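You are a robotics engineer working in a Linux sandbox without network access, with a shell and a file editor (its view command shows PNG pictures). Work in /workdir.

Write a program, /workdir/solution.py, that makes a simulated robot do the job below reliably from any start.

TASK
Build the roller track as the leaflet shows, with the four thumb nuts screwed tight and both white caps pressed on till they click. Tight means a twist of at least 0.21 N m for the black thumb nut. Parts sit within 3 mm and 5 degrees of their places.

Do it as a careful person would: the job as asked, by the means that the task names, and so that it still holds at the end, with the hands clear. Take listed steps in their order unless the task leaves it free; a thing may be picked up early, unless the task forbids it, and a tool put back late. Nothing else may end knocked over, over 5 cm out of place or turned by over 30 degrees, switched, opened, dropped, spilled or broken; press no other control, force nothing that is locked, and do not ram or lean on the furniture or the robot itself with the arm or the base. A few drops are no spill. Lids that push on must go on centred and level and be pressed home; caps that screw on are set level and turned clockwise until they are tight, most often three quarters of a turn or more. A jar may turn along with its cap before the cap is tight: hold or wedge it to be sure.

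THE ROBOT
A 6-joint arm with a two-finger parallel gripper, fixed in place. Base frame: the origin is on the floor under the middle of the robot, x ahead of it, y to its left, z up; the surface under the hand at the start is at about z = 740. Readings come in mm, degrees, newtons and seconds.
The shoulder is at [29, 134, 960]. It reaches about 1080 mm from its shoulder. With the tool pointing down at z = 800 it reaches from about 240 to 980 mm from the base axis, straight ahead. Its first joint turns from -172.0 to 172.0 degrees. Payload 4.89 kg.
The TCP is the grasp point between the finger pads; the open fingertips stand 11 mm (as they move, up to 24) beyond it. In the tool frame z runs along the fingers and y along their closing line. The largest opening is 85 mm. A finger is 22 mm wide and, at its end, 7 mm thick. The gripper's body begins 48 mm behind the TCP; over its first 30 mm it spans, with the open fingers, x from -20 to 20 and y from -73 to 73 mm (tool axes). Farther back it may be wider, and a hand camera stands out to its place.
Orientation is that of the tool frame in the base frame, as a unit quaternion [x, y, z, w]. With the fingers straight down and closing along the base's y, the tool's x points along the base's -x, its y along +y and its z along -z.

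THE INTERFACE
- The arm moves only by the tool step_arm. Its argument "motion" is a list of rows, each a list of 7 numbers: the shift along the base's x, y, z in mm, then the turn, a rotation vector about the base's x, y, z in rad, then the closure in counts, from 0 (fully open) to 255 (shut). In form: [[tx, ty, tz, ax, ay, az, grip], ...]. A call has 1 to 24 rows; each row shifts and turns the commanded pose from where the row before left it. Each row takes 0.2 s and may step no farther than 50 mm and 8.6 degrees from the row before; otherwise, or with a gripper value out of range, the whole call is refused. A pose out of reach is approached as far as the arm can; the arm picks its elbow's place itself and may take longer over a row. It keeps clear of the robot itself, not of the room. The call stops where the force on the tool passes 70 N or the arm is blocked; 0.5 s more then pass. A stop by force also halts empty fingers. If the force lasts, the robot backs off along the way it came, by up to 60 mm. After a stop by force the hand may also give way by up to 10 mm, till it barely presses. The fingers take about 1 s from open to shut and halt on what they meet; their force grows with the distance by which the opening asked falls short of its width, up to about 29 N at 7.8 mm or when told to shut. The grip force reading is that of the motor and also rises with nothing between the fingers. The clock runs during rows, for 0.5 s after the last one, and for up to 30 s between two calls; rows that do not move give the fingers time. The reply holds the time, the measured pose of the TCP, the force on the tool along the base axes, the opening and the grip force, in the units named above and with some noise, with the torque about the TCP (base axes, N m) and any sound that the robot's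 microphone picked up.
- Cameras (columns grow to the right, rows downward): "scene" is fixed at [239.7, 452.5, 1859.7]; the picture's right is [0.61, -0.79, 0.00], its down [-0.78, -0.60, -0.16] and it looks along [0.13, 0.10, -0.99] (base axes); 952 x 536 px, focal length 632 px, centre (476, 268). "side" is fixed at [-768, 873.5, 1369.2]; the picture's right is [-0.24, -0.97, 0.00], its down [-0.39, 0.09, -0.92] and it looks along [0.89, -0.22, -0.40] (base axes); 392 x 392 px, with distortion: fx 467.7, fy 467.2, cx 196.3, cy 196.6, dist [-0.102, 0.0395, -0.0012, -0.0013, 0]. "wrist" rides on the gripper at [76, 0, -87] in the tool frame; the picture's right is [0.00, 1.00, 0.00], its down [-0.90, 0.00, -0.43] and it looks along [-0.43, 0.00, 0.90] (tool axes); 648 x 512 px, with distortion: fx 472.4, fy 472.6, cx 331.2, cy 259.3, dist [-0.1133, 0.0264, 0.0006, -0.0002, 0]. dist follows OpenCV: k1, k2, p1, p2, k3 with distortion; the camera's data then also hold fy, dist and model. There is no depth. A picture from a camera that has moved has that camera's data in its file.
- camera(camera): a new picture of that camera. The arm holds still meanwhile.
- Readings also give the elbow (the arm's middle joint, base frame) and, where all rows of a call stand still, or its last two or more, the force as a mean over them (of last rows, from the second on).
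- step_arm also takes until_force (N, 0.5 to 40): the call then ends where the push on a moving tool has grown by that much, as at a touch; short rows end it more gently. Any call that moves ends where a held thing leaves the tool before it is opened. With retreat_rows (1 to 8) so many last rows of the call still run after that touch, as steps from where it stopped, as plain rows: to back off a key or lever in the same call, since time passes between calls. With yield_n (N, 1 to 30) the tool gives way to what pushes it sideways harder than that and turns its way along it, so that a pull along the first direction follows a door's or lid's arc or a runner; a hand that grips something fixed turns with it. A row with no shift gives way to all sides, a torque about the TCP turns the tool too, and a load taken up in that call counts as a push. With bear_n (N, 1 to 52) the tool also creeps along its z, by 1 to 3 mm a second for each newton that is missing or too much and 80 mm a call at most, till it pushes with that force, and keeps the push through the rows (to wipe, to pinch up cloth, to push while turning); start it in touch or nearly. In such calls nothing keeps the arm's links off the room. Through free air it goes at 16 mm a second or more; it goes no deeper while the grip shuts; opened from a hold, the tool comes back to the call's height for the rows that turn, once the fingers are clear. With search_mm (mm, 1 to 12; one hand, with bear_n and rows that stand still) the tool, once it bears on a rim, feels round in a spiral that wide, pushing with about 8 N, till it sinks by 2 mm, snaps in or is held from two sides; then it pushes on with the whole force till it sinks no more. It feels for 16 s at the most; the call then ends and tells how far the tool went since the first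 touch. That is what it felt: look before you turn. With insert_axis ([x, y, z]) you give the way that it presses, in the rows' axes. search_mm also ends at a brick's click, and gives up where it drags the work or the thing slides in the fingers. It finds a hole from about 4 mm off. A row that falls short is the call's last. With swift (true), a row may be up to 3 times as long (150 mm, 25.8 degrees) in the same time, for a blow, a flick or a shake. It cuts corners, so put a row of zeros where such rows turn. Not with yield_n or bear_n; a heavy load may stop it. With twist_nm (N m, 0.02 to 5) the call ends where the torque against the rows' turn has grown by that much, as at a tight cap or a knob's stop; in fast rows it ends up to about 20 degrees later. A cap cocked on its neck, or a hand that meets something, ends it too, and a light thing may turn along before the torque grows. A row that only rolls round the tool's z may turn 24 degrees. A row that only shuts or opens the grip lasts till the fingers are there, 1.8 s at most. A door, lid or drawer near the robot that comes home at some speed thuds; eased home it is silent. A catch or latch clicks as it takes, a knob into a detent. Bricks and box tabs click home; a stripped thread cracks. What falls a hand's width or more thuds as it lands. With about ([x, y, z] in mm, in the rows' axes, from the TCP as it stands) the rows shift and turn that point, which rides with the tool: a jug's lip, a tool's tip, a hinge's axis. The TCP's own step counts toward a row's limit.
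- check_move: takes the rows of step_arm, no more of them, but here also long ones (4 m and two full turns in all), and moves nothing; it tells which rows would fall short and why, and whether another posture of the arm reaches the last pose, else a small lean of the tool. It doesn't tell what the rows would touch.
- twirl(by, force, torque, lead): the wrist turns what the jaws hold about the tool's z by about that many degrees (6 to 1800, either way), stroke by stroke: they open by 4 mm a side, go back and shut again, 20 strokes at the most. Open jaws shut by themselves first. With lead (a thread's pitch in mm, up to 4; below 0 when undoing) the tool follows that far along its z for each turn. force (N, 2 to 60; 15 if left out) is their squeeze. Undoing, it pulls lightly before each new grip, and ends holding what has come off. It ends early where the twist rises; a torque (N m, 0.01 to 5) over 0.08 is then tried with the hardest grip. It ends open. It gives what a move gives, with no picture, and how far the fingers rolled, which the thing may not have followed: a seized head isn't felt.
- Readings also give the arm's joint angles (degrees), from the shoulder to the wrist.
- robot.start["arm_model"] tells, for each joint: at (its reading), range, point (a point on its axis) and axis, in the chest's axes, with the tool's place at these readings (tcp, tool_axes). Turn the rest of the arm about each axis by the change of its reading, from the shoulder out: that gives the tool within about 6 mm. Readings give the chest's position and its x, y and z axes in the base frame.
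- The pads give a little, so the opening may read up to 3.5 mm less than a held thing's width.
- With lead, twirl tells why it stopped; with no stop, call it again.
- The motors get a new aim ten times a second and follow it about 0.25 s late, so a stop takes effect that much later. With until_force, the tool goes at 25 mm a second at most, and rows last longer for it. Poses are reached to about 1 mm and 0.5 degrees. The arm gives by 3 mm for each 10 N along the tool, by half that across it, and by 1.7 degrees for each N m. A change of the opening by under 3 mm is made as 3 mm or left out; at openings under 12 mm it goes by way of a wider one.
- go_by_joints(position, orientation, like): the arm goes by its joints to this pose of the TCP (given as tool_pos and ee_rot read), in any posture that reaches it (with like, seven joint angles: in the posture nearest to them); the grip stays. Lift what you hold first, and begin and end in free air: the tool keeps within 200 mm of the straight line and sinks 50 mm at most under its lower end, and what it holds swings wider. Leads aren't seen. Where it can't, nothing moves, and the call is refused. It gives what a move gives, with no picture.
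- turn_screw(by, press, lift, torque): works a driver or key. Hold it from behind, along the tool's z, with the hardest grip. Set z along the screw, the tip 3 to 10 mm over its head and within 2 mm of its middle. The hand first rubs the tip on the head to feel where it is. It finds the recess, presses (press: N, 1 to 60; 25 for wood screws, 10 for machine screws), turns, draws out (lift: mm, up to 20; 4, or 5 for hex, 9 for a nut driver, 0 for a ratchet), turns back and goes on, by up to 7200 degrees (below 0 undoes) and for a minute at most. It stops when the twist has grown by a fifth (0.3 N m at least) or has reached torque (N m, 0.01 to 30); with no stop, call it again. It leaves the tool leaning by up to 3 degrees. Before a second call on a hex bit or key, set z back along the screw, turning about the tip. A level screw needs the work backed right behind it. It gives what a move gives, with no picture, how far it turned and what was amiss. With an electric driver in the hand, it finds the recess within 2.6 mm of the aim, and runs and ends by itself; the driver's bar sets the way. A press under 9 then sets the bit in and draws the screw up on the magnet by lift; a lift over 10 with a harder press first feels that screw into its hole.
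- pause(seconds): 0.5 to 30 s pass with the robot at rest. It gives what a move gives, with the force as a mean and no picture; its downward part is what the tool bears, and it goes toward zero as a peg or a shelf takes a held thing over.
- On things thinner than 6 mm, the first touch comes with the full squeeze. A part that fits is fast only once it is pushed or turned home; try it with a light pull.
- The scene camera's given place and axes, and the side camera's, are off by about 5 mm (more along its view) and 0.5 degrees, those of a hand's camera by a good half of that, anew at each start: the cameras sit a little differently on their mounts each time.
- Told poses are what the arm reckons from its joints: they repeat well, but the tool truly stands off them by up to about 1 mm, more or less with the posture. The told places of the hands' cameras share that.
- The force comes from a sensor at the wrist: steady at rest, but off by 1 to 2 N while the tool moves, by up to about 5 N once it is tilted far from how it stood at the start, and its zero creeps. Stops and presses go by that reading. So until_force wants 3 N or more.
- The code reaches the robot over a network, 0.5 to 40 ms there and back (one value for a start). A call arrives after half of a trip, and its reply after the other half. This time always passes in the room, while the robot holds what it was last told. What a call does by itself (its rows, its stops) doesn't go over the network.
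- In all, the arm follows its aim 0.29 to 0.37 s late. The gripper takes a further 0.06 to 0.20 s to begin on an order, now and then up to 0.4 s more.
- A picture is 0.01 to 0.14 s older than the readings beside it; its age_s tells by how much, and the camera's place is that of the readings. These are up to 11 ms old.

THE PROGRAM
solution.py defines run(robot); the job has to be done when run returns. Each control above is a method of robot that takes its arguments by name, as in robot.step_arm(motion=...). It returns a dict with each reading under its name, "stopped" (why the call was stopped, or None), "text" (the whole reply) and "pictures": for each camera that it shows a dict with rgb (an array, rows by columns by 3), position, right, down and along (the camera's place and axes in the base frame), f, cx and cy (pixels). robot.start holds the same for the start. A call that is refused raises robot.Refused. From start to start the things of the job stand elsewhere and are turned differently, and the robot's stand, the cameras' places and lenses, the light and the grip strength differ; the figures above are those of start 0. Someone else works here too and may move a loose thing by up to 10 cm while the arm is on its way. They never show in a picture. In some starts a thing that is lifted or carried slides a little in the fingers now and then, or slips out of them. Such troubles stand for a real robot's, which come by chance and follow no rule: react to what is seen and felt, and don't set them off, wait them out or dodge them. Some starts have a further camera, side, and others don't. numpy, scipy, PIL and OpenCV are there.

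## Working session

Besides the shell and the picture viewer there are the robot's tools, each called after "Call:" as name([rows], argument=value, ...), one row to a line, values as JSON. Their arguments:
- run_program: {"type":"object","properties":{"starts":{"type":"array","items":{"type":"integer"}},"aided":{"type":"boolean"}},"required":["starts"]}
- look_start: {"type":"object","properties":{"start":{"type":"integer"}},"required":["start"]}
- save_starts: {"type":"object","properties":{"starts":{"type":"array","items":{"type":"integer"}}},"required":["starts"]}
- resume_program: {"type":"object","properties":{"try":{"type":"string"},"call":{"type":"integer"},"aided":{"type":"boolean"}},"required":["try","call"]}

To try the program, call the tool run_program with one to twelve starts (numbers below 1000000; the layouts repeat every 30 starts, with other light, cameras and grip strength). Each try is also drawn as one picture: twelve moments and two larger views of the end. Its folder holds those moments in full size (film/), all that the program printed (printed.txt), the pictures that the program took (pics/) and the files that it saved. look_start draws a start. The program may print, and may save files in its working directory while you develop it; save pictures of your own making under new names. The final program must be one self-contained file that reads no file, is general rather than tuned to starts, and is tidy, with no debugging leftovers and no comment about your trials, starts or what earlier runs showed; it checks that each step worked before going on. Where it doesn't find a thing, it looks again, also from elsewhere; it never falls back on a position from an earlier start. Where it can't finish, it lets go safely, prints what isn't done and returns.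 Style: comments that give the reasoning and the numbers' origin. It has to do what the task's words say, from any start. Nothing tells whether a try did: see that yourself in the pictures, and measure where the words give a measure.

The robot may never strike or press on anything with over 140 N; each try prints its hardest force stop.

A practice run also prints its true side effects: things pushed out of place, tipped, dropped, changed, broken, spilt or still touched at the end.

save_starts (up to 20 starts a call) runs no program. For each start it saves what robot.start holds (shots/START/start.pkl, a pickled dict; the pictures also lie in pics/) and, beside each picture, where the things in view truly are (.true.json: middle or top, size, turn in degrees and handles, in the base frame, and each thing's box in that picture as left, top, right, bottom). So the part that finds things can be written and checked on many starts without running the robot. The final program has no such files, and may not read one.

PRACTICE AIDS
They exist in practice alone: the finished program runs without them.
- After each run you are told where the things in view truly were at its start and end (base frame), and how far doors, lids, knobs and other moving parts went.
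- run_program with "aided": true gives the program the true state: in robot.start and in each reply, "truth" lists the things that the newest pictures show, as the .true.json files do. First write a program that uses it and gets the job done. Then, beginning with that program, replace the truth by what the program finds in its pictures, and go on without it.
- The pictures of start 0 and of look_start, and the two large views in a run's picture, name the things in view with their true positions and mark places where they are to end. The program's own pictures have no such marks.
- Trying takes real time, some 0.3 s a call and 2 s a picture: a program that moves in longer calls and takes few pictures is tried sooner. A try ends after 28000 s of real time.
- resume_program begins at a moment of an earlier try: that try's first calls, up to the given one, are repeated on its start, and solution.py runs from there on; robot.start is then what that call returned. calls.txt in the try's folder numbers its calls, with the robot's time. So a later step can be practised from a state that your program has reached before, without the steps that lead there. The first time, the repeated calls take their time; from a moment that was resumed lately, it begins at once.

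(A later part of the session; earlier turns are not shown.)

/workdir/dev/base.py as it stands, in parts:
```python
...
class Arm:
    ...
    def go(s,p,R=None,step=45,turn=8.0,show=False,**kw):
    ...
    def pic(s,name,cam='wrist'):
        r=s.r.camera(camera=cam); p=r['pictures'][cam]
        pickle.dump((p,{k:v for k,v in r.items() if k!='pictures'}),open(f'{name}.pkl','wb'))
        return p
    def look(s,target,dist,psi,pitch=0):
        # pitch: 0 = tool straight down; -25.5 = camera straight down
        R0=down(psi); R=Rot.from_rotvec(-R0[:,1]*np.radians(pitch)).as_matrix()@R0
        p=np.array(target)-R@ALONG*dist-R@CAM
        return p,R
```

View /tmp/a.png

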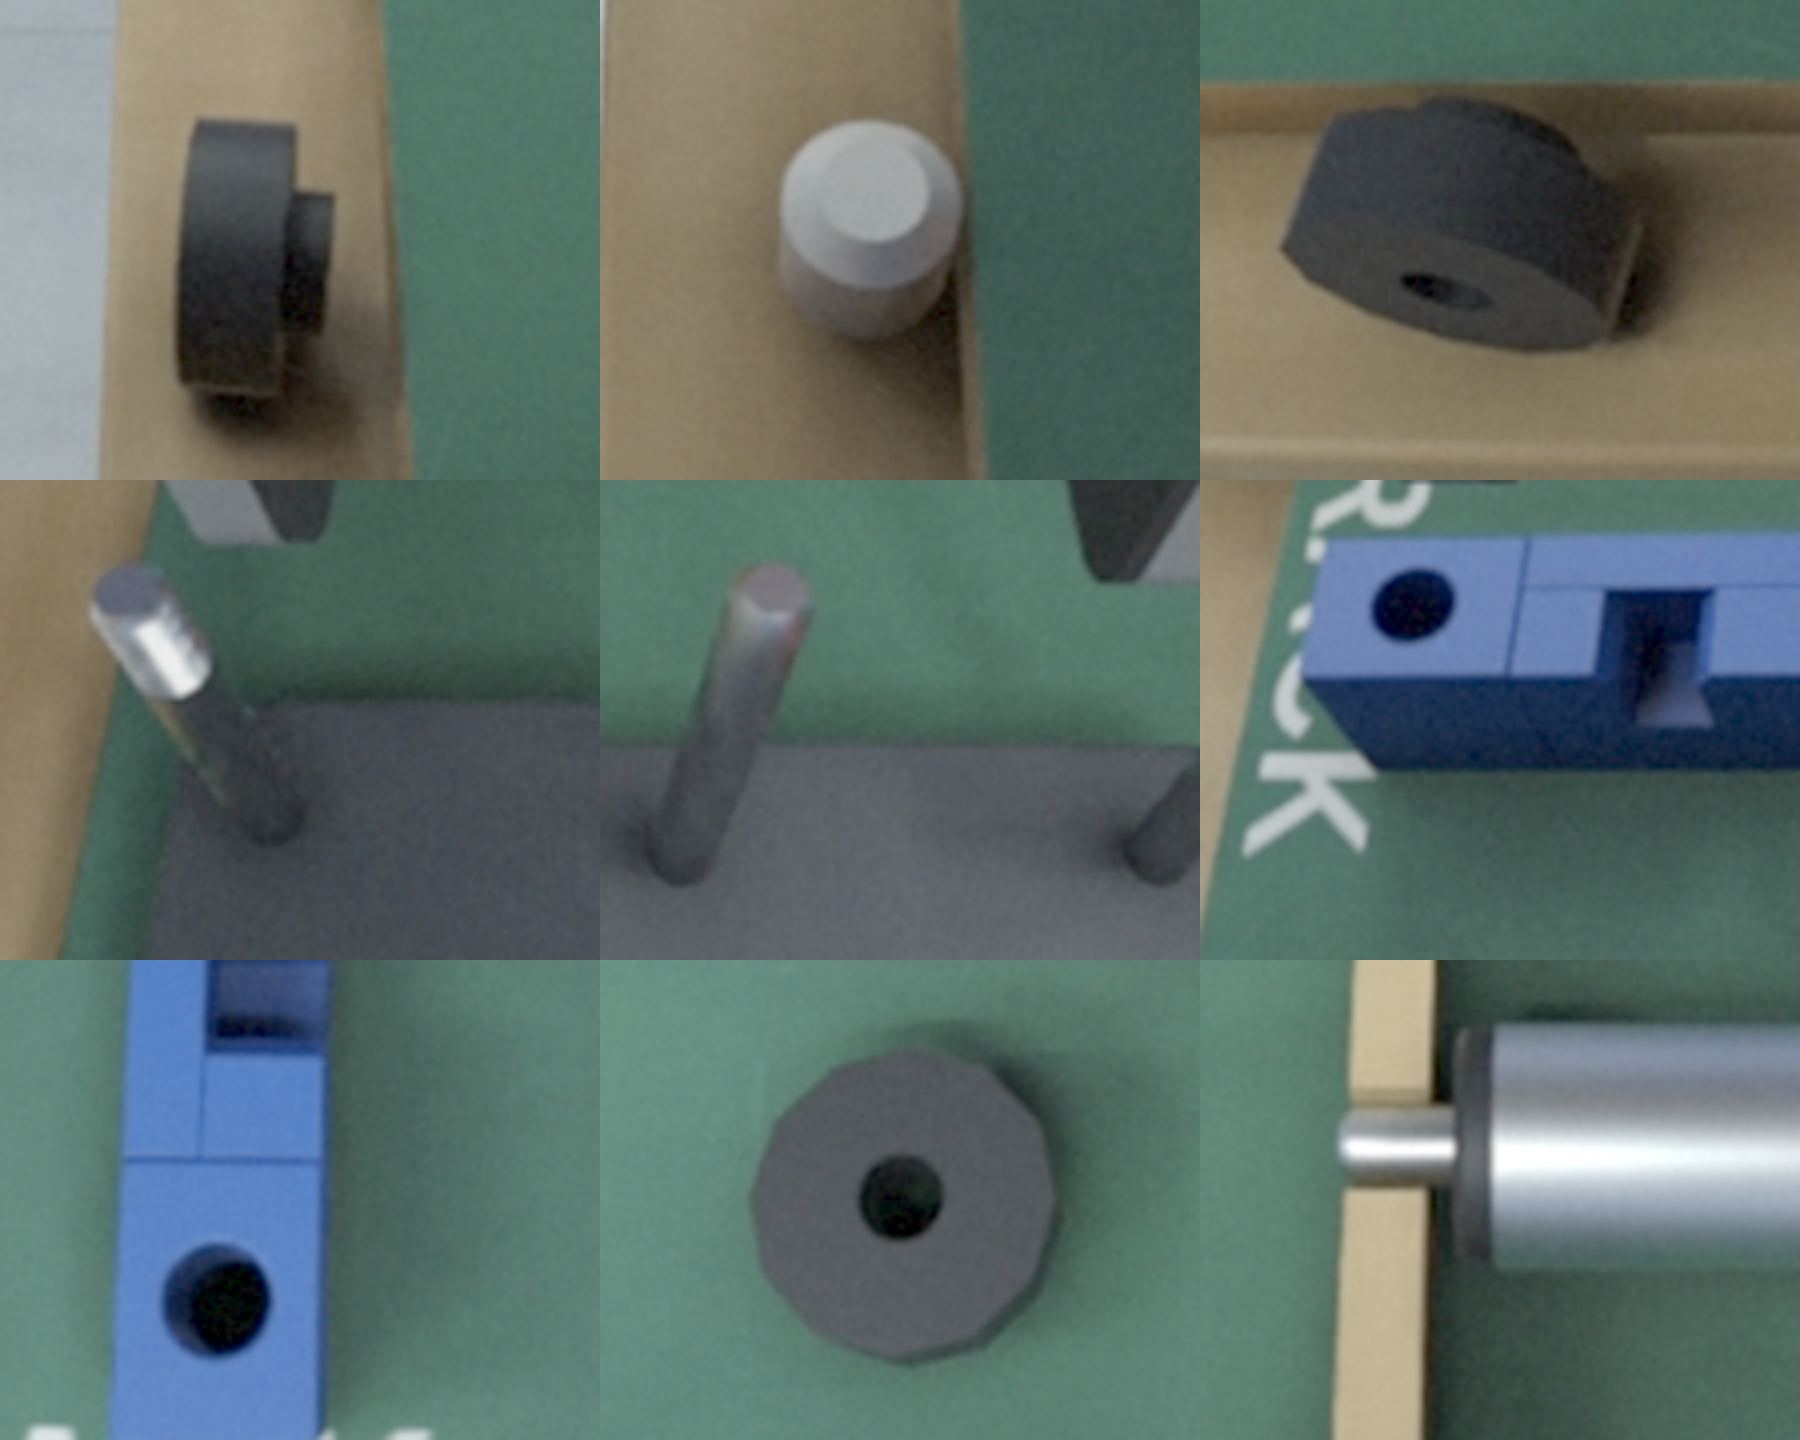

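```bash
cd /workdir; cat > dev/geo.py <<'E'
import numpy as np, cv2, pickle
from scipy.spatial.transform import Rotation
UP=np.array([0,0,1.])
def rot(v): return Rotation.from_rotvec(v).as_matrix()
def rotz(deg): return rot(UP*np.radians(deg))
class View:
    def __init__(s,pic,reply=None):
        s.rgb=pic['rgb']; s.told_pos=np.array(pic['position'],float)
        u,_,vt=np.linalg.svd(np.column_stack([pic['right'],pic['down'],pic['along']])); s.told_R=u@vt
        s.f=np.array([pic['f'],pic.get('fy',pic['f'])]); s.c=np.array([pic['cx'],pic['cy']]); s.dist=np.array(pic.get('dist',np.zeros(5)),float)
        s.reply=reply; s.correct(np.zeros(6))
    def correct(s,m):
        s.pos=s.told_pos+s.told_R@m[:3]; s.R=s.told_R@rot(np.radians(m[3:6]))
    def project(s,P):
        d=(P-s.pos)@s.R; z=np.maximum(d[...,2],1.); x=d[...,0]/z; y=d[...,1]/z
        k1,k2,p1,p2,k3=s.dist; r2=np.minimum(x*x+y*y,2.); g=1+r2*(k1+r2*(k2+r2*k3))
        return np.stack([x*g+2*p1*x*y+p2*(r2+2*x*x), y*g+p1*(r2+2*y*y)+2*p2*x*y],-1)*s.f+s.c
    def rays(s,q):
        q=np.asarray(q,float); K=np.array([[s.f[0],0,s.c[0]],[0,s.f[1],s.c[1]],[0,0,1]])
        n=cv2.undistortPointsIter(q.reshape(-1,1,2),K,s.dist,None,None,(3,20,1e-8)).reshape(q.shape)
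        return np.concatenate([n,np.ones(q.shape[:-1]+(1,))],-1)@s.R.T
    def on_plane(s,q,z):
        r=s.rays(q); return s.pos+r*((z-s.pos[2])/r[...,2])[...,None]
def load(f):
    p,r=pickle.load(open(f,'rb')); return View(p,r)
def logc(rgb):
    l=np.log(cv2.GaussianBlur(rgb.astype(np.float32),(0,0),0.8)+6)
    return l
def find_mat(view):
    step=5.; ax=np.arange(-1300,1300,step)
    X,Y=np.meshgrid(ax,ax); q=view.project(np.dstack([X,Y,np.full(X.shape,752.)])).astype(np.float32)
    l=logc(view.rgb)
    green=((l[...,1]-l[...,0]>0.25)&(l[...,1]-l[...,2]>0.03)).astype(np.float32)
    g=cv2.remap(green,q[...,0],q[...,1],cv2.INTER_LINEAR)
    t=np.arange(-520,521,step); TX,TY=np.meshgrid(t,t)
    def score(yaw):
        c,s=np.cos(np.radians(yaw)),np.sin(np.radians(yaw)); u=TX*c+TY*s; v=-TX*s+TY*c
        T=-1.0*((abs(u)<460)&(abs(v+60)<200)); T[(abs(u)<430)&(abs(v+60)<170)]=1; T[(abs(u)<156)&(abs(v)<100)]=-1
        _,best,_,at=cv2.minMaxLoc(cv2.matchTemplate(g,T.astype(np.float32),cv2.TM_CCORR))
        return best/(T>0).sum(),ax[at[0]]+520,ax[at[1]]+520,yaw
    b=max(score(y) for y in range(-180,180,6))
    return max(score(b[3]+y) for y in np.arange(-4,4.1,1))
E
cat > /tmp/a.py <<'E'
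import sys; sys.path.insert(0,'dev')
from geo import *
import json,time
for s in range(40):
    d=pickle.load(open(f'shots/{s}/start.pkl','rb'))
    T=json.load(open(f'shots/{s}/pics/000_scene.true.json'))['things']
    c=np.array([t['centre'] for t in T if t['name']=='track roller']).mean(0)
    t0=time.time(); v=View(d['pictures']['scene']); r=find_mat(v)
    e=rotz(-45).T@(c-[r[1],r[2],0])
    q=v.project(np.array([r[1],r[2],752])+ (rotz(r[3])@np.array([[-185,0,0],[0,0,0],[-200,160,-12]]).T).T).astype(int)
    cols=[v.rgb[y-2:y+3,x-2:x+3].reshape(-1,3).mean(0).round() for x,y in q]
    print(s,np.round(r,2),e.round(),round(time.time()-t0,2),*cols)
E
python3 /tmp/a.py
```

```text
0 [  0.64 510.   560.   -45.  ] [290. -53. 766.] 0.98 [39. 69. 58.] [41. 47. 53.] [129. 113.  80.]
1 [  0.66 640.   640.   -46.  ] [305. -52. 766.] 0.97 [35. 60. 52.] [37. 42. 48.] [137. 139. 135.]
2 [ 5.90e-01  6.05e+02  5.45e+02 -4.50e+01] [313. -60. 766.] 0.88 [32. 57. 51.] [35. 41. 49.] [149. 158. 164.]
3 [  0.66 575.   585.   -46.  ] [312. -67. 766.] 0.88 [42. 75. 60.] [46. 54. 57.] [135. 119.  80.]
4 [  0.62 555.   525.   -45.  ] [284. -60. 766.] 0.87 [32. 54. 47.] [39. 42. 48.] [127. 106.  77.]
5 [ 6.5e-01  5.4e+02  6.8e+02 -4.5e+01] [304. -59. 766.] 0.95 [34. 64. 54.] [37. 43. 49.] [121. 109.  76.]
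6 [ 6.70e-01  6.10e+02  6.85e+02 -4.50e+01] [308. -62. 766.] 0.86 [34. 59. 50.] [42. 47. 52.] [144. 124.  87.]
7 [ 6.30e-01  5.85e+02  6.45e+02 -4.50e+01] [297. -66. 766.] 1.04 [29. 58. 52.] [35. 44. 52.] [97. 92. 67.]
8 [  0.64 465.   535.   -45.  ] [305. -54. 766.] 0.96 [50. 87. 70.] [57. 65. 68.] [155. 139.  95.]
9 [ 6.70e-01  6.95e+02  6.15e+02 -4.50e+01] [298. -73. 766.] 0.9 [33. 65. 55.] [35. 43. 49.] [113. 105.  76.]
10 [  0.6 425.  575.  -44. ] [311. -54. 766.] 0.89 [24. 43. 37.] [36. 41. 46.] [127. 110.  79.]
11 [ 6.40e-01  5.75e+02  6.45e+02 -4.60e+01] [305. -59. 766.] 0.95 [34. 59. 47.] [41. 46. 49.] [165. 174. 169.]
12 [  0.67 545.   600.   -45.  ] [294. -56. 766.] 0.79 [32. 61. 50.] [31. 38. 42.] [117. 108.  76.]
13 [ 5.9e-01  5.0e+02  6.6e+02 -4.5e+01] [318. -67. 766.] 0.77 [29. 55. 49.] [31. 36. 45.] [80. 74. 55.]
14 [ 6.10e-01  5.05e+02  6.40e+02 -4.60e+01] [300. -56. 766.] 0.9 [34. 59. 46.] [36. 40. 43.] [148. 150. 142.]
15 [  0.66 535.   620.   -45.  ] [315. -63. 766.] 0.77 [34. 62. 54.] [41. 48. 56.] [150. 162. 164.]
16 [  0.68 475.   605.   -45.  ] [297. -60. 766.] 0.95 [38. 65. 53.] [37. 42. 45.] [123. 104.  71.]
17 [  0.65 575.   650.   -44.  ] [308. -63. 766.] 0.88 [39. 68. 53.] [43. 49. 52.] [136. 119.  80.]
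18 [  0.66 535.   600.   -45.  ] [301. -49. 766.] 0.92 [31. 59. 49.] [37. 44. 49.] [103.  91.  61.]
19 [  0.65 590.   575.   -45.  ] [294. -70. 766.] 0.92 [42. 75. 65.] [44. 51. 59.] [140. 127.  94.]
20 [  0.62 610.   620.   -45.  ] [312. -66. 766.] 0.92 [33. 62. 54.] [33. 39. 46.] [66. 63. 47.]
21 [ 6.40e-01  5.10e+02  6.45e+02 -4.50e+01] [300. -63. 766.] 0.9 [35. 64. 51.] [36. 43. 47.] [99. 87. 56.]
22 [ 6.00e-01  5.10e+02  6.45e+02 -4.60e+01] [300. -63. 766.] 0.86 [31. 57. 48.] [35. 41. 46.] [100.  87.  59.]
23 [  0.6 505.  570.  -46. ] [301. -57. 766.] 1.01 [32. 56. 44.] [45. 50. 53.] [127. 109.  73.]
24 [  0.67 595.   620.   -45.  ] [323. -56. 766.] 0.95 [35. 65. 51.] [39. 46. 50.] [113. 101.  67.]
25 [ 6.10e-01  5.65e+02  6.35e+02 -4.50e+01] [305. -45. 766.] 0.86 [28. 51. 45.] [32. 36. 42.] [119. 123. 120.]
26 [  0.61 400.   600.   -45.  ] [296. -54. 766.] 0.94 [22. 38. 34.] [34. 38. 44.] [142. 146. 149.]
27 [  0.61 475.   545.   -45.  ] [305. -68. 766.] 0.93 [32. 58. 50.] [42. 49. 57.] [128. 115.  83.]
28 [  0.64 505.   575.   -45.  ] [304. -60. 766.] 0.95 [39. 71. 62.] [43. 50. 59.] [135. 123.  91.]
29 [  0.61 500.   555.   -46.  ] [294. -43. 766.] 0.94 [32. 58. 49.] [35. 42. 47.] [152. 164. 163.]
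30 [  0.63 500.   585.   -44.  ] [315. -64. 766.] 0.86 [34. 56. 43.] [34. 36. 39.] [109.  88.  56.]
31 [  0.7 645.  640.  -45. ] [302. -55. 766.] 0.88 [36. 64. 52.] [41. 47. 50.] [105.  95.  71.]
32 [ 5.90e-01  6.00e+02  5.45e+02 -4.40e+01] [316. -56. 766.] 0.97 [31. 55. 46.] [37. 42. 46.] [150. 156. 152.]
33 [  0.68 575.   570.   -45.  ] [301. -56. 766.] 0.9 [34. 61. 48.] [39. 45. 47.] [129. 112.  74.]
34 [  0.65 545.   520.   -45.  ] [287. -50. 766.] 0.99 [23. 50. 46.] [36. 47. 57.] [103. 102.  78.]
35 [ 6.50e-01  5.25e+02  6.90e+02 -4.50e+01] [322. -56. 766.] 0.82 [43. 76. 61.] [46. 52. 56.] [144. 126.  87.]
36 [ 6.60e-01  6.05e+02  6.80e+02 -4.40e+01] [308. -55. 766.] 1.08 [32. 54. 43.] [36. 39. 42.] [121. 102.  67.]
37 [ 6.30e-01  5.75e+02  6.45e+02 -4.40e+01] [305. -59. 766.] 0.84 [36. 66. 57.] [37. 45. 52.] [115. 104.  73.]
38 [  0.6 465.  540.  -45. ] [308. -57. 766.] 0.96 [39. 69. 56.] [41. 46. 51.] [136. 119.  83.]
39 [ 6.1e-01  6.8e+02  6.1e+02 -4.6e+01] [305. -59. 766.] 0.77 [31. 56. 50.] [38. 43. 51.] [110.  96.  68.]
```

```bash
cd /workdir; cat > solution.py <<'E'
import sys; sys.path.insert(0,'/workdir/dev')
from base import *
from geo import *
def run(robot):
    a=Arm(robot)
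    _,x,y,yaw=find_mat(View(robot.start['pictures']['scene']))
    F=rotz(yaw); W=lambda U,V,Z: np.array([x,y,0])+F@[U,V,Z]
    pickle.dump((x,y,yaw),open('frame.pk','wb'))
    views=[('s0',W(-470,-10,760),450,0,-10),('s1',W(-250,-40,760),420,0,-10),('s2',W(0,-60,760),420,0,-10),('s3',W(300,-40,760),400,0,-10),
      ('p0',W(0,25,760),330,-90,-15),('p1',W(0,20,760),300,0,-20),('p2',W(0,0,760),330,90,0),('p3',W(0,-20,760),330,150,-20),('p4',W(0,-20,760),300,0,15)]
    views+=[(f'n{i}',W(U,-160,760),240,0,0) for i,U in enumerate((-120,30,170))]
    views+=[(f'm{i}',W(U,-180,760),240,90,0) for i,U in enumerate((120,-10,-140))]
    views+=[('b0',W(-260,-60,760),330,90,0),('b1',W(-450,-30,760),330,90,0)]
    for n,t,d,psi,pitch in views:
        p,R=a.look(t,d,yaw+90+psi,pitch)
        a.go(p,R); a.last=robot.step_arm(motion=[[0]*7])
        a.pic(n)
E
```

```text
(no output)
```

Call:
run_program(starts=[0,1,3,7,9,10,12,16,20,21,25,27])

```text
start 0: the program ran to its end; ended at 56 s after 51 calls; force stops 0; side effects: none; picture: runs/004_start0/film.png
truly, at the start (base frame, mm): notched rail middle [306.0, 688.0, 764.0], turned -135.0 degrees; guide bar middle [191.0, 731.0, 760.0], turned -136.0 degrees; notched rail middle [267.0, 727.0, 764.0], turned 45.0 degrees; guide bar middle [207.0, 868.0, 760.0], turned -147.0 degrees; track roller middle [581.0, 220.0, 766.0], turned 45.0 degrees; track roller middle [619.0, 259.0, 766.0], turned 45.0 degrees; track roller middle [658.0, 298.0, 766.0], turned 45.0 degrees; track roller middle [697.0, 337.0, 766.0], turned 45.0 degrees; track roller middle [736.0, 375.0, 766.0], turned 45.0 degrees; track roller middle [775.0, 414.0, 766.0], turned 45.0 degrees; end stop middle [438.0, 448.0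, 775.0], turned -147.0 degrees; black thumb nut middle [290.0, 441.0, 755.0], turned -51.0 degrees; black thumb nut middle [330.0, 515.0, 760.0], turned -28.0 degrees; black thumb nut middle [244.0, 521.0, 760.0], turned -172.0 degrees; black thumb nut middle [374.0, 436.0, 760.0], turned -45.0 degrees; pin cap middle [491.0, 286.0, 760.0], turned 89.0 degrees
truly, at the end (base frame, mm): notched rail middle [306.0, 688.0, 764.0], turned -135.0 degrees; guide bar middle [191.0, 731.0, 760.0], turned -136.0 degrees; notched rail middle [267.0, 727.0, 764.0], turned 45.0 degrees; guide bar middle [207.0, 868.0, 760.0], turned -147.0 degrees; track roller middle [581.0, 220.0, 766.0], turned 45.0 degrees; track roller middle [619.0, 259.0, 766.0], turned 45.0 degrees; track roller middle [658.0, 298.0, 766.0], turned 45.0 degrees; track roller middle [697.0, 337.0, 766.0], turned 45.0 degrees; track roller middle [736.0, 375.0, 766.0], turned 45.0 degrees; track roller middle [775.0, 414.0, 766.0], turned 45.0 degrees; end stop middle [438.0, 448.0, 775.0], turned -147.0 degrees; black thumb nut middle [290.0, 441.0, 755.0], turned -51.0 degrees; black thumb nut middle [330.0, 515.0, 760.0], turned -28.0 degrees; black thumb nut middle [244.0, 521.0, 760.0], turned -172.0 degrees; black thumb nut middle [374.0, 436.0, 760.0], turned -45.0 degrees; pin cap middle [491.0, 286.0, 760.0], turned 89.0 degrees
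]
joints allow a turn about the tool's z of: [200.0, -140.0]
chest position: [0.1, -0.1, 960.0]
chest axes: [[1.0, -0.0001, 0.0], [0.0001, 1.0, 0.0], [0.0, 0.0, 1.0]]
go [487.  328.5 889.6] err [ 25.4 -46.   -2.5] clock: 44.1
tool_pos: [512.4, 282.5, 887.1]
ee_rot: [0.912, -0.41, -0.009, 0.001]
ft_force: [0.0, -0.1, -0.2]
ft_torque: [0.01, -0.01, 0.01]
opening: 85.2
grip_force: 0.1
joint angles: [17.2, 14.9, 0.0, 112.9, 127.0, 89.4, -114.4]
elbow: [162.0, 38.9, 1371.0]
joints allow a turn about the tool's z of: [290.0, -60.0]
chest position: [0.1, -0.1, 960.0]
chest axes: [[1.0, 0.0, 0.0], [0.0, 1.0, 0.0], [0.0, 0.0, 1.0]]
go [395.1 420.4 889.6] err [ 25.6 -45.6  -2.3] clock: 46.4
tool_pos: [420.7, 374.8, 887.3]
ee_rot: [0.911, -0.411, -0.007, 0.001]
ft_force: [0.6, 0.0, -0.1]
ft_torque: [0.01, 0.08, 0.0]
opening: 85.2
grip_force: 0.0
joint angles: [30.9, 13.2, 0.0, 115.2, 127.8, 89.4, -100.6]
elbow: [139.9, 56.0, 1374.0]
joints allow a turn about the tool's z of: [270.0, -70.0]
chest position: [0.1, -0.1, 960.0]
chest axes: [[1.0, 0.0001, 0.0], [-0.0001, 1.0, 0.0], [0.0, 0.0, 1.0]]
go [303.1 512.3 889.6] err [ 25.4 -45.6  -3.3] clock: 48.7
tool_pos: [328.5, 466.7, 886.3]
ee_rot: [0.911, -0.411, -0.007, 0.001]
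ft_force: [-0.1, -0.6, -0.1]
ft_torque: [0.11, -0.03, -0.01]
opening: 85.2
grip_force: 0.0
joint angles: [45.3, 15.4, 0.0, 112.4, 127.4, 89.2, -86.2]
elbow: [134.0, 84.7, 1369.9]
joints allow a turn about the tool's z of: [260.0, -80.0]
chest position: [0.1, -0.1, 960.0]
chest axes: [[1.0, 0.0001, 0.0], [-0.0001, 1.0, 0.0], [0.0, 0.0, 1.0]]
go [330.6 654.6 970.8] err [ 25.5 -45.6  -2.8] clock: 51.0
tool_pos: [356.1, 609.0, 968.0]
ee_rot: [0.911, -0.411, -0.008, 0.002]
ft_force: [-0.1, 0.5, 0.3]
ft_torque: [-0.06, -0.03, -0.01]
opening: 85.2
grip_force: 0.0
joint angles: [52.4, 27.2, 0.0, 81.7, 108.5, 89.2, -79.1]
elbow: [173.0, 158.1, 1338.0]
joints allow a turn about the tool's z of: [250.0, -90.0]
chest position: [0.1, -0.1, 960.0]
chest axes: [[1.0, 0.0, 0.0], [0.0, 1.0, 0.0], [0.0, 0.0, 1.0]]
go [217.4 810.2 970.8] err [ 27.1 -46.   -3. ] clock: 54.4
tool_pos: [244.5, 764.2, 967.8]
ee_rot: [0.911, -0.411, -0.008, 0.001]
ft_force: [-0.1, 0.0, 0.2]
ft_torque: [0.01, -0.02, 0.0]
opening: 85.2
grip_force: 0.1
joint angles: [66.3, 42.5, 0.0, 56.7, 99.2, 89.1, -65.1]
elbow: [168.9, 266.0, 1273.1]
joints allow a turn about the tool's z of: [240.0, -110.0]
chest position: [0.1, -0.1, 960.0]
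chest axes: [[1.0, 0.0, 0.0], [0.0, 1.0, 0.0], [0.0, 0.0, 1.0]]

start 1: the program ran to its end; ended at 58 s after 51 calls; force stops 0; side effects: none; picture: runs/004_start1/film.png
truly, at the start (base frame, mm): notched rail middle [448.0, 759.0, 764.0], turned -135.0 degrees; guide bar middle [373.0, 840.0, 760.0], turned 45.0 degrees; notched rail middle [443.0, 836.0, 764.0], turned -139.0 degrees; guide bar middle [254.0, 906.0, 756.0], turned -117.0 degrees; track roller middle [722.0, 291.0, 766.0], turned 45.0 degrees; track roller middle [761.0, 330.0, 766.0], turned 45.0 degrees; track roller middle [800.0, 368.0, 766.0], turned 45.0 degrees; track roller middle [839.0, 407.0, 766.0], turned 45.0 degrees; track roller middle [878.0, 446.0, 766.0], turned 45.0 degrees; track roller middle [916.0, 485.0, 766.0], turned 45.0 degrees; end stop middle [617.0, 462.0, 775.0], turned 45.0 degrees; black thumb nut middle [354.0, 599.0, 753.0], turned -76.0 degrees; black thumb nut middle [463.0, 623.0, 760.0], turned 96.0 degrees; black thumb nut middle [459.0, 528.0, 760.0], turned 13.0 degrees; black thumb nut middle [531.0, 487.0, 760.0], turned 120.0 degrees; pin cap middle [619.0, 389.0, 760.0], turned 32.0 degrees
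truly, at the end (base frame, mm): notched rail middle [448.0, 759.0, 764.0], turned -135.0 degrees; guide bar middle [373.0, 840.0, 760.0], turned 45.0 degrees; notched rail middle [443.0, 836.0, 764.0], turned -139.0 degrees; guide bar middle [254.0, 906.0, 756.0], turned -117.0 degrees; track roller middle [722.0, 291.0, 766.0], turned 45.0 degrees; track roller middle [761.0, 330.0, 766.0], turned 45.0 degrees; track roller middle [800.0, 368.0, 766.0], turned 45.0 degrees; track roller middle [839.0, 407.0, 766.0], turned 45.0 degrees; track roller middle [878.0, 446.0, 766.0], turned 45.0 degrees; track roller middle [916.0, 485.0, 766.0], turned 45.0 degrees; end stop middle [617.0, 462.0, 775.0], turned 45.0 degrees; black thumb nut middle [354.0, 599.0, 753.0], turned -76.0 degrees; black thumb nut middle [463.0, 623.0, 760.0], turned 96.0 degrees; black thumb nut middle [459.0, 528.0, 760.0], turned 13.0 degrees; black thumb nut middle [531.0, 487.0, 760.0], turned 120.0 degrees; pin cap middle [619.0, 389.0, 760.0], turned 32.0 degrees
22.8, 1337.9]
joints allow a turn about the tool's z of: [180.0, -160.0]
chest position: [-0.3, 0.0, 960.0]
chest axes: [[1.0, -0.0001, 0.0], [0.0001, 1.0, 0.0], [0.0, 0.0, 1.0]]
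go [612.9 408.9 889.6] err [  47.1 -166.6    2.8] clock: 43.3
tool_pos: [660.0, 242.3, 892.4]
ee_rot: [0.782, -0.619, -0.05, 0.05]
ft_force: [0.3, -0.7, 0.1]
ft_torque: [0.11, 0.04, 0.0]
opening: 85.2
grip_force: 0.0
joint angles: [9.8, 30.9, 0.0, 86.1, 108.9, 89.5, -93.5]
elbow: [274.0, 44.0, 1324.0]
joints allow a turn about the tool's z of: [260.0, -80.0]
chest position: [-0.3, 0.0, 960.0]
chest axes: [[1.0, 0.0, 0.0], [0.0, 1.0, 0.0], [0.0, 0.0, 1.0]]
go [522.6 502.4 889.6] err [  47.5 -166.8    2.7] clock: 46.1
tool_pos: [570.1, 335.6, 892.3]
ee_rot: [0.782, -0.62, -0.051, 0.05]
ft_force: [0.2, -1.1, -0.2]
ft_torque: [0.15, 0.04, 0.0]
opening: 85.2
grip_force: 0.0
joint angles: [19.9, 26.3, 0.0, 93.6, 112.0, 88.1, -83.4]
elbow: [235.0, 71.0, 1341.0]
joints allow a turn about the tool's z of: [250.0, -90.0]
chest position: [-0.3, 0.0, 960.0]
chest axes: [[1.0, 0.0, 0.0], [0.0, 1.0, 0.0], [0.0, 0.0, 1.0]]
go [432.3 595.9 889.6] err [  47.1 -166.9    3.1] clock: 49.8
tool_pos: [479.4, 429.0, 892.7]
ee_rot: [0.782, -0.62, -0.051, 0.05]
ft_force: [0.8, -0.4, 0.2]
ft_torque: [0.05, 0.12, 0.0]
opening: 85.2
grip_force: 0.1
joint angles: [31.3, 24.6, 0.0, 96.3, 113.5, 86.5, -72.1]
elbow: [207.1, 97.9, 1345.9]
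joints allow a turn about the tool's z of: [240.0, -100.0]
chest position: [-0.3, 0.0, 960.0]
chest axes: [[1.0, 0.0, 0.0], [0.0, 1.0, 0.0], [0.0, 0.0, 1.0]]
go [462.2 737.7 970.8] err [  46.4 -166.6    3. ] clock: 53.0
tool_pos: [508.6, 571.1, 973.8]
ee_rot: [0.782, -0.619, -0.05, 0.05]
ft_force: [-0.2, -0.3, -0.5]
ft_torque: [0.05, -0.03, -0.01]
opening: 85.2
grip_force: 0.0
joint angles: [39.7, 36.8, 0.0, 64.2, 94.2, 85.6, -63.8]
elbow: [250.9, 168.1, 1299.8]
joints allow a turn about the tool's z of: [230.0, -110.0]
chest position: [-0.3, 0.0, 960.0]
chest axes: [[1.0, 0.0001, 0.0], [-0.0001, 1.0, 0.0], [0.0, 0.0, 1.0]]
go [351.8 895.2 970.8] err [  47.8 -167.2    3.6] clock: 56.2
tool_pos: [399.6, 728.0, 974.4]
ee_rot: [0.782, -0.62, -0.051, 0.05]
ft_force: [-0.2, -0.7, -0.4]
ft_torque: [0.09, 0.0, 0.0]
opening: 85.2
grip_force: 0.1
joint angles: [53.6, 48.7, 0.0, 43.8, 87.0, 84.0, -49.9]
elbow: [243.9, 261.1, 1241.3]
joints allow a turn about the tool's z of: [220.0, -120.0]
chest position: [-0.3, 0.0, 960.0]
chest axes: [[1.0, 0.0, 0.0], [0.0, 1.0, 0.0], [0.0, 0.0, 1.0]]

start 3: the program ran to its end; ended at 55 s after 51 calls; force stops 0; side effects: none; picture: runs/004_start3/film.png
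truly, at the start (base frame, mm): notched rail middle [377.0, 688.0, 764.0], turned -135.0 degrees; guide bar middle [235.0, 895.0, 749.0], turned -143.0 degrees; notched rail middle [338.0, 727.0, 764.0], turned 45.0 degrees; guide bar middle [244.0, 774.0, 760.0], turned 41.0 degrees; track roller middle [651.0, 220.0, 766.0], turned 45.0 degrees; track roller middle [690.0, 259.0, 766.0], turned 45.0 degrees; track roller middle [729.0, 298.0, 766.0], turned 45.0 degrees; track roller middle [768.0, 337.0, 766.0], turned 45.0 degrees; track roller middle [807.0, 375.0, 766.0], turned 45.0 degrees; track roller middle [846.0, 414.0, 766.0], turned 45.0 degrees; end stop middle [585.0, 325.0, 775.0], turned 119.0 degrees; black thumb nut middle [361.0, 467.0, 760.0], turned -169.0 degrees; black thumb nut middle [326.0, 549.0, 760.0], turned -24.0 degrees; black thumb nut middle [499.0, 307.0, 755.0], turned 135.0 degrees; black thumb nut middle [426.0, 452.0, 760.0], turned 32.0 degrees; pin cap middle [435.0, 397.0, 760.0], turned 93.0 degrees
truly, at the end (base frame, mm): notched rail middle [377.0, 688.0, 764.0], turned -135.0 degrees; guide bar middle [235.0, 895.0, 749.0], turned -143.0 degrees; notched rail middle [338.0, 727.0, 764.0], turned 45.0 degrees; guide bar middle [244.0, 774.0, 760.0], turned 41.0 degrees; track roller middle [651.0, 220.0, 766.0], turned 45.0 degrees; track roller middle [690.0, 259.0, 766.0], turned 45.0 degrees; track roller middle [729.0, 298.0, 766.0], turned 45.0 degrees; track roller middle [768.0, 337.0, 766.0], turned 45.0 degrees; track roller middle [807.0, 375.0, 766.0], turned 45.0 degrees; track roller middle [846.0, 414.0, 766.0], turned 45.0 degrees; end stop middle [585.0, 325.0, 775.0], turned 119.0 degrees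; black thumb nut middle [361.0, 467.0, 760.0], turned -169.0 degrees; black thumb nut middle [326.0, 549.0, 760.0], turned -24.0 degrees; black thumb nut middle [499.0, 307.0, 755.0], turned 135.0 degrees; black thumb nut middle [426.0, 452.0, 760.0], turned 32.0 degrees; pin cap middle [435.0, 397.0, 760.0], turned 93.0 degrees
w a turn about the tool's z of: [190.0, -150.0]
chest position: [-0.2, -0.0, 960.0]
chest axes: [[1.0, 0.0, 0.0], [0.0, 1.0, 0.0], [0.0, 0.0, 1.0]]
go [547.9 353.9 889.6] err [-22.9 -71.1 -11.7] clock: 44.6
tool_pos: [525.0, 282.8, 877.9]
ee_rot: [0.89, -0.455, -0.02, 0.002]
ft_force: [0.3, 0.2, 0.0]
ft_torque: [-0.04, 0.01, 0.0]
opening: 85.2
grip_force: 0.0
joint angles: [16.4, 17.2, 0.0, 111.0, 126.5, 88.7, -109.4]
elbow: [179.1, 41.8, 1366.1]
joints allow a turn about the tool's z of: [280.0, -60.0]
chest position: [-0.2, -0.0, 960.0]
chest axes: [[1.0, 0.0, 0.0], [0.0, 1.0, 0.0], [0.0, 0.0, 1.0]]
go [457.6 447.4 889.6] err [-21.8 -71.4 -11.7] clock: 47.5
tool_pos: [435.8, 376.0, 877.9]
ee_rot: [0.89, -0.456, -0.02, 0.002]
ft_force: [-0.1, -0.2, 0.2]
ft_torque: [0.01, -0.02, -0.01]
opening: 85.2
grip_force: 0.1
joint angles: [29.6, 15.6, 0.0, 113.5, 127.7, 88.3, -96.1]
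elbow: [156.0, 61.9, 1368.9]
joints allow a turn about the tool's z of: [270.0, -70.0]
chest position: [-0.2, -0.0, 960.0]
chest axes: [[1.0, 0.0, 0.0], [0.0, 1.0, 0.0], [0.0, 0.0, 1.0]]
go [367.3 540.9 889.6] err [-22.6 -71.7 -12.1] clock: 49.5
tool_pos: [344.7, 469.2, 877.5]
ee_rot: [0.89, -0.456, -0.017, 0.003]
ft_force: [-0.2, 0.0, -0.2]
ft_torque: [0.0, -0.02, 0.0]
opening: 85.2
grip_force: 0.0
joint angles: [43.8, 17.5, 0.0, 111.1, 127.6, 88.2, -81.9]
elbow: [147.1, 92.9, 1365.0]
joints allow a turn about the tool's z of: [250.0, -90.0]
chest position: [-0.2, 0.1, 960.0]
chest axes: [[1.0, 0.0001, 0.0], [-0.0001, 1.0, -0.0001], [0.0, 0.0001, 1.0]]
go [397.2 682.7 970.8] err [-22.3 -71.9 -12. ] clock: 51.8
tool_pos: [374.9, 610.8, 958.8]
ee_rot: [0.89, -0.456, -0.018, 0.003]
ft_force: [-0.2, 0.4, -0.3]
ft_torque: [-0.06, -0.04, -0.01]
opening: 85.2
grip_force: 0.0
joint angles: [50.8, 29.0, 0.0, 80.4, 108.5, 88.0, -75.0]
elbow: [185.1, 164.1, 1331.9]
joints allow a turn about the tool's z of: [250.0, -100.0]
chest position: [-0.2, -0.0, 960.0]
chest axes: [[1.0, 0.0001, 0.0], [-0.0001, 1.0, 0.0], [0.0, 0.0, 1.0]]
go [286.8 840.2 970.8] err [-22.7 -71.3 -12. ] clock: 54.2
tool_pos: [264.1, 768.9, 958.8]
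ee_rot: [0.89, -0.456, -0.017, 0.003]
ft_force: [-0.1, 0.3, -0.5]
ft_torque: [-0.06, -0.01, 0.01]
opening: 85.2
grip_force: 0.0
joint angles: [64.8, 44.3, 0.0, 55.0, 99.0, 88.0, -60.9]
elbow: [180.1, 270.9, 1264.0]
joints allow a turn about the tool's z of: [230.0, -110.0]
chest position: [-0.2, 0.1, 960.0]
chest axes: [[1.0, 0.0001, 0.0], [-0.0001, 1.0, -0.0001], [0.0, 0.0001, 1.0]]

start 7: the program ran to its end; ended at 54 s after 51 calls; force stops 0; side effects: none; picture: runs/004_start7/film.png
truly, at the start (base frame, mm): notched rail middle [377.0, 759.0, 764.0], turned -135.0 degrees; guide bar middle [303.0, 840.0, 760.0], turned 45.0 degrees; notched rail middle [338.0, 798.0, 764.0], turned 45.0 degrees; guide bar middle [315.0, 900.0, 760.0], turned 46.0 degrees; track roller middle [651.0, 291.0, 766.0], turned 45.0 degrees; track roller middle [690.0, 330.0, 766.0], turned 45.0 degrees; track roller middle [729.0, 368.0, 766.0], turned 45.0 degrees; track roller middle [768.0, 407.0, 766.0], turned 45.0 degrees; track roller middle [807.0, 446.0, 766.0], turned 45.0 degrees; track roller middle [846.0, 485.0, 766.0], turned 45.0 degrees; end stop middle [547.0, 462.0, 775.0], turned 45.0 degrees; black thumb nut middle [358.0, 610.0, 760.0], turned 97.0 degrees; black thumb nut middle [389.0, 540.0, 760.0], turned -115.0 degrees; black thumb nut middle [309.0, 574.0, 754.0], turned 116.0 degrees; black thumb nut middle [448.0, 570.0, 760.0], turned 148.0 degrees; pin cap middle [436.0, 511.0, 760.0], turned -38.0 degrees
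truly, at the end (base frame, mm): notched rail middle [377.0, 759.0, 764.0], turned -135.0 degrees; guide bar middle [303.0, 840.0, 760.0], turned 45.0 degrees; notched rail middle [338.0, 798.0, 764.0], turned 45.0 degrees; guide bar middle [315.0, 900.0, 760.0], turned 46.0 degrees; track roller middle [651.0, 291.0, 766.0], turned 45.0 degrees; track roller middle [690.0, 330.0, 766.0], turned 45.0 degrees; track roller middle [729.0, 368.0, 766.0], turned 45.0 degrees; track roller middle [768.0, 407.0, 766.0], turned 45.0 degrees; track roller middle [807.0, 446.0, 766.0], turned 45.0 degrees; track roller middle [846.0, 485.0, 766.0], turned 45.0 degrees; end stop middle [547.0, 462.0, 775.0], turned 45.0 degrees; black thumb nut middle [358.0, 610.0, 760.0], turned 97.0 degrees; black thumb nut middle [389.0, 540.0, 760.0], turned -115.0 degrees; black thumb nut middle [309.0, 574.0, 754.0], turned 116.0 degrees; black thumb nut middle [448.0, 570.0, 760.0], turned 148.0 degrees; pin cap middle [436.0, 511.0, 760.0], turned -38.0 degrees
the tool's z of: [190.0, -150.0]
chest position: [-0.1, -0.1, 959.9]
chest axes: [[1.0, -0.0001, 0.0], [0.0001, 1.0, 0.0], [0.0, 0.0, 1.0]]
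go [562.  413.5 889.6] err [ -36.4 -113.2  -22.8] clock: 43.5
tool_pos: [525.6, 300.3, 866.8]
ee_rot: [0.881, -0.472, -0.024, -0.001]
ft_force: [0.6, 0.0, -0.2]
ft_torque: [0.02, 0.08, 0.0]
opening: 85.2
grip_force: 0.0
joint angles: [17.9, 19.3, 0.0, 110.2, 127.6, 87.9, -105.8]
elbow: [191.9, 50.1, 1361.0]
joints allow a turn about the tool's z of: [280.0, -70.0]
chest position: [-0.1, -0.1, 959.9]
chest axes: [[1.0, 0.0, 0.0], [0.0, 1.0, 0.0], [0.0, 0.0, 1.0]]
go [470.1 505.4 889.6] err [ -37.  -113.4  -23.3] clock: 45.7
tool_pos: [433.1, 392.0, 866.3]
ee_rot: [0.882, -0.471, -0.023, -0.001]
ft_force: [0.3, 0.4, 0.2]
ft_torque: [-0.04, 0.03, 0.01]
opening: 85.2
grip_force: 0.1
joint angles: [31.0, 17.7, 0.0, 112.8, 129.2, 87.7, -92.8]
elbow: [166.9, 72.1, 1364.9]
joints allow a turn about the tool's z of: [260.0, -80.0]
chest position: [-0.1, -0.1, 959.9]
chest axes: [[1.0, 0.0001, 0.0], [-0.0001, 1.0, 0.0], [0.0, 0.0, 1.0]]
go [378.1 597.3 889.6] err [ -37.1 -113.6  -23. ] clock: 47.9
tool_pos: [341.0, 483.7, 866.6]
ee_rot: [0.882, -0.471, -0.022, 0.0]
ft_force: [0.2, -0.5, -0.1]
ft_torque: [0.09, 0.02, 0.0]
opening: 85.2
grip_force: 0.1
joint angles: [44.8, 19.6, 0.0, 110.2, 129.0, 87.5, -78.9]
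elbow: [156.0, 104.7, 1359.9]
joints allow a turn about the tool's z of: [250.0, -90.0]
chest position: [-0.1, -0.1, 959.9]
chest axes: [[1.0, 0.0001, 0.0], [-0.0001, 1.0, 0.0], [0.0, 0.0, 1.0]]
go [405.6 739.6 970.8] err [ -36.2 -113.5  -22.9] clock: 50.2
tool_pos: [369.4, 626.1, 947.9]
ee_rot: [0.882, -0.471, -0.024, 0.0]
ft_force: [0.3, -0.2, -0.1]
ft_torque: [0.04, 0.04, -0.01]
opening: 85.2
grip_force: 0.0
joint angles: [51.7, 30.7, 0.0, 79.4, 109.6, 87.3, -72.0]
elbow: [188.9, 174.9, 1325.0]
joints allow a turn about the tool's z of: [240.0, -100.0]
chest position: [-0.1, 0.0, 959.9]
chest axes: [[1.0, 0.0, 0.0], [0.0, 1.0, 0.0], [0.0, 0.0, 1.0]]
go [292.4 895.2 970.8] err [ -36.1 -113.4  -22.9] clock: 52.8
tool_pos: [256.3, 781.8, 947.9]
ee_rot: [0.882, -0.471, -0.023, -0.001]
ft_force: [-0.1, 0.2, 0.0]
ft_torque: [0.0, -0.02, -0.01]
opening: 85.2
grip_force: 0.1
joint angles: [65.5, 46.0, 0.0, 53.8, 99.9, 87.3, -58.2]
elbow: [180.0, 281.1, 1254.9]
joints allow a turn about the tool's z of: [230.0, -110.0]
chest position: [-0.1, 0.0, 959.9]
chest axes: [[1.0, 0.0001, 0.0], [-0.0001, 1.0, -0.0001], [0.0, 0.0001, 1.0]]

start 9: the program ran to its end; ended at 59 s after 51 calls; force stops 0; side effects: none; picture: runs/004_start9/film.png
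truly, at the start (base frame, mm): notched rail middle [483.0, 723.0, 764.0], turned -135.0 degrees; guide bar middle [342.0, 874.0, 760.0], turned -135.0 degrees; notched rail middle [444.0, 762.0, 764.0], turned 45.0 degrees; guide bar middle [442.0, 852.0, 760.0], turned 39.0 degrees; track roller middle [757.0, 255.0, 766.0], turned 45.0 degrees; track roller middle [796.0, 294.0, 766.0], turned 45.0 degrees; track roller middle [835.0, 333.0, 766.0], turned 45.0 degrees; track roller middle [874.0, 372.0, 766.0], turned 45.0 degrees; track roller middle [913.0, 411.0, 766.0], turned 45.0 degrees; track roller middle [952.0, 450.0, 766.0], turned 45.0 degrees; end stop middle [653.0, 426.0, 775.0], turned 45.0 degrees; black thumb nut middle [482.0, 587.0, 760.0], turned 87.0 degrees; black thumb nut middle [494.0, 453.0, 755.0], turned 137.0 degrees; black thumb nut middle [518.0, 434.0, 753.0], turned 138.0 degrees; black thumb nut middle [565.0, 513.0, 760.0], turned -1.0 degrees; pin cap middle [586.0, 436.0, 760.0], turned 50.0 degrees
truly, at the end (base frame, mm): notched rail middle [483.0, 723.0, 764.0], turned -135.0 degrees; guide bar middle [342.0, 874.0, 760.0], turned -135.0 degrees; notched rail middle [444.0, 762.0, 764.0], turned 45.0 degrees; guide bar middle [442.0, 852.0, 760.0], turned 39.0 degrees; track roller middle [757.0, 255.0, 766.0], turned 45.0 degrees; track roller middle [796.0, 294.0, 766.0], turned 45.0 degrees; track roller middle [835.0, 333.0, 766.0], turned 45.0 degrees; track roller middle [874.0, 372.0, 766.0], turned 45.0 degrees; track roller middle [913.0, 411.0, 766.0], turned 45.0 degrees; track roller middle [952.0, 450.0, 766.0], turned 45.0 degrees; end stop middle [653.0, 426.0, 775.0], turned 45.0 degrees; black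 thumb nut middle [482.0, 587.0, 760.0], turned 87.0 degrees; black thumb nut middle [494.0, 453.0, 755.0], turned 137.0 degrees; black thumb nut middle [518.0, 434.0, 753.0], turned 138.0 degrees; black thumb nut middle [565.0, 513.0, 760.0], turned -1.0 degrees; pin cap middle [586.0, 436.0, 760.0], turned 50.0 degrees
the tool's z of: [200.0, -150.0]
chest position: [0.0, 0.1, 959.9]
chest axes: [[1.0, -0.0001, 0.0], [0.0001, 1.0, 0.0], [0.0, 0.0, 1.0]]
go [672.  383.5 889.6] err [ -42.2 -117.4   -4.5] clock: 48.1
tool_pos: [629.8, 266.1, 885.1]
ee_rot: [0.882, -0.47, -0.024, 0.002]
ft_force: [0.4, 0.0, 0.6]
ft_torque: [0.0, 0.05, 0.0]
opening: 85.3
grip_force: 0.0
joint angles: [12.1, 26.7, 0.0, 95.6, 120.0, 88.4, -111.9]
elbow: [245.0, 47.0, 1339.9]
joints allow a turn about the tool's z of: [280.0, -60.0]
chest position: [-0.1, 0.1, 959.9]
chest axes: [[1.0, 0.0, 0.0], [0.0, 1.0, 0.0], [0.0, 0.0, 1.0]]
go [580.1 475.4 889.6] err [ -42.9 -117.2   -4.9] clock: 50.3
tool_pos: [537.2, 358.2, 884.7]
ee_rot: [0.882, -0.471, -0.023, 0.002]
ft_force: [0.4, -0.1, -0.1]
ft_torque: [0.02, 0.07, 0.0]
opening: 85.3
grip_force: 0.2
joint angles: [23.1, 22.7, 0.0, 101.8, 122.7, 88.1, -100.7]
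elbow: [208.0, 71.1, 1352.0]
joints allow a turn about the tool's z of: [270.0, -70.0]
chest position: [-0.2, 0.1, 959.9]
chest axes: [[1.0, 0.0001, 0.0], [-0.0001, 1.0, 0.0], [0.0, 0.0, 1.0]]
go [488.1 567.3 889.6] err [ -42.5 -116.9   -4.5] clock: 52.6
tool_pos: [445.6, 450.4, 885.1]
ee_rot: [0.882, -0.471, -0.023, 0.002]
ft_force: [0.4, -0.1, 0.0]
ft_torque: [0.03, 0.06, 0.02]
opening: 85.3
grip_force: 0.1
joint angles: [35.4, 22.1, 0.0, 102.9, 123.6, 87.8, -88.4]
elbow: [185.9, 97.8, 1354.0]
joints allow a turn about the tool's z of: [260.0, -80.0]
chest position: [-0.1, 0.1, 959.9]
chest axes: [[1.0, 0.0001, 0.0], [-0.0001, 1.0, 0.0], [0.0, 0.0, 1.0]]
go [515.6 709.6 970.8] err [ -42.4 -117.1   -5. ] clock: 55.0
tool_pos: [473.2, 592.5, 965.8]
ee_rot: [0.882, -0.471, -0.023, 0.003]
ft_force: [-0.4, -0.1, -0.2]
ft_torque: [0.02, -0.05, -0.01]
opening: 85.3
grip_force: 0.1
joint angles: [43.6, 33.5, 0.0, 71.9, 104.3, 87.5, -80.3]
elbow: [225.0, 167.2, 1314.1]
joints allow a turn about the tool's z of: [250.0, -90.0]
chest position: [-0.1, 0.2, 959.9]
chest axes: [[1.0, 0.0001, 0.0], [-0.0001, 1.0, -0.0001], [0.0, 0.0001, 1.0]]
go [402.4 865.2 970.8] err [ -42.2 -117.4   -4.6] clock: 57.7
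tool_pos: [360.2, 747.8, 966.2]
ee_rot: [0.882, -0.471, -0.023, 0.001]
ft_force: [0.6, -0.6, 0.0]
ft_torque: [0.09, 0.09, -0.01]
opening: 85.3
grip_force: 0.1
joint angles: [57.7, 45.9, 0.0, 51.0, 96.5, 87.3, -66.1]
elbow: [216.9, 262.1, 1256.0]
joints allow a turn about the tool's z of: [240.0, -100.0]
chest position: [-0.1, 0.1, 959.9]
chest axes: [[1.0, 0.0001, 0.0], [-0.0001, 1.0, 0.0], [0.0, 0.0, 1.0]]

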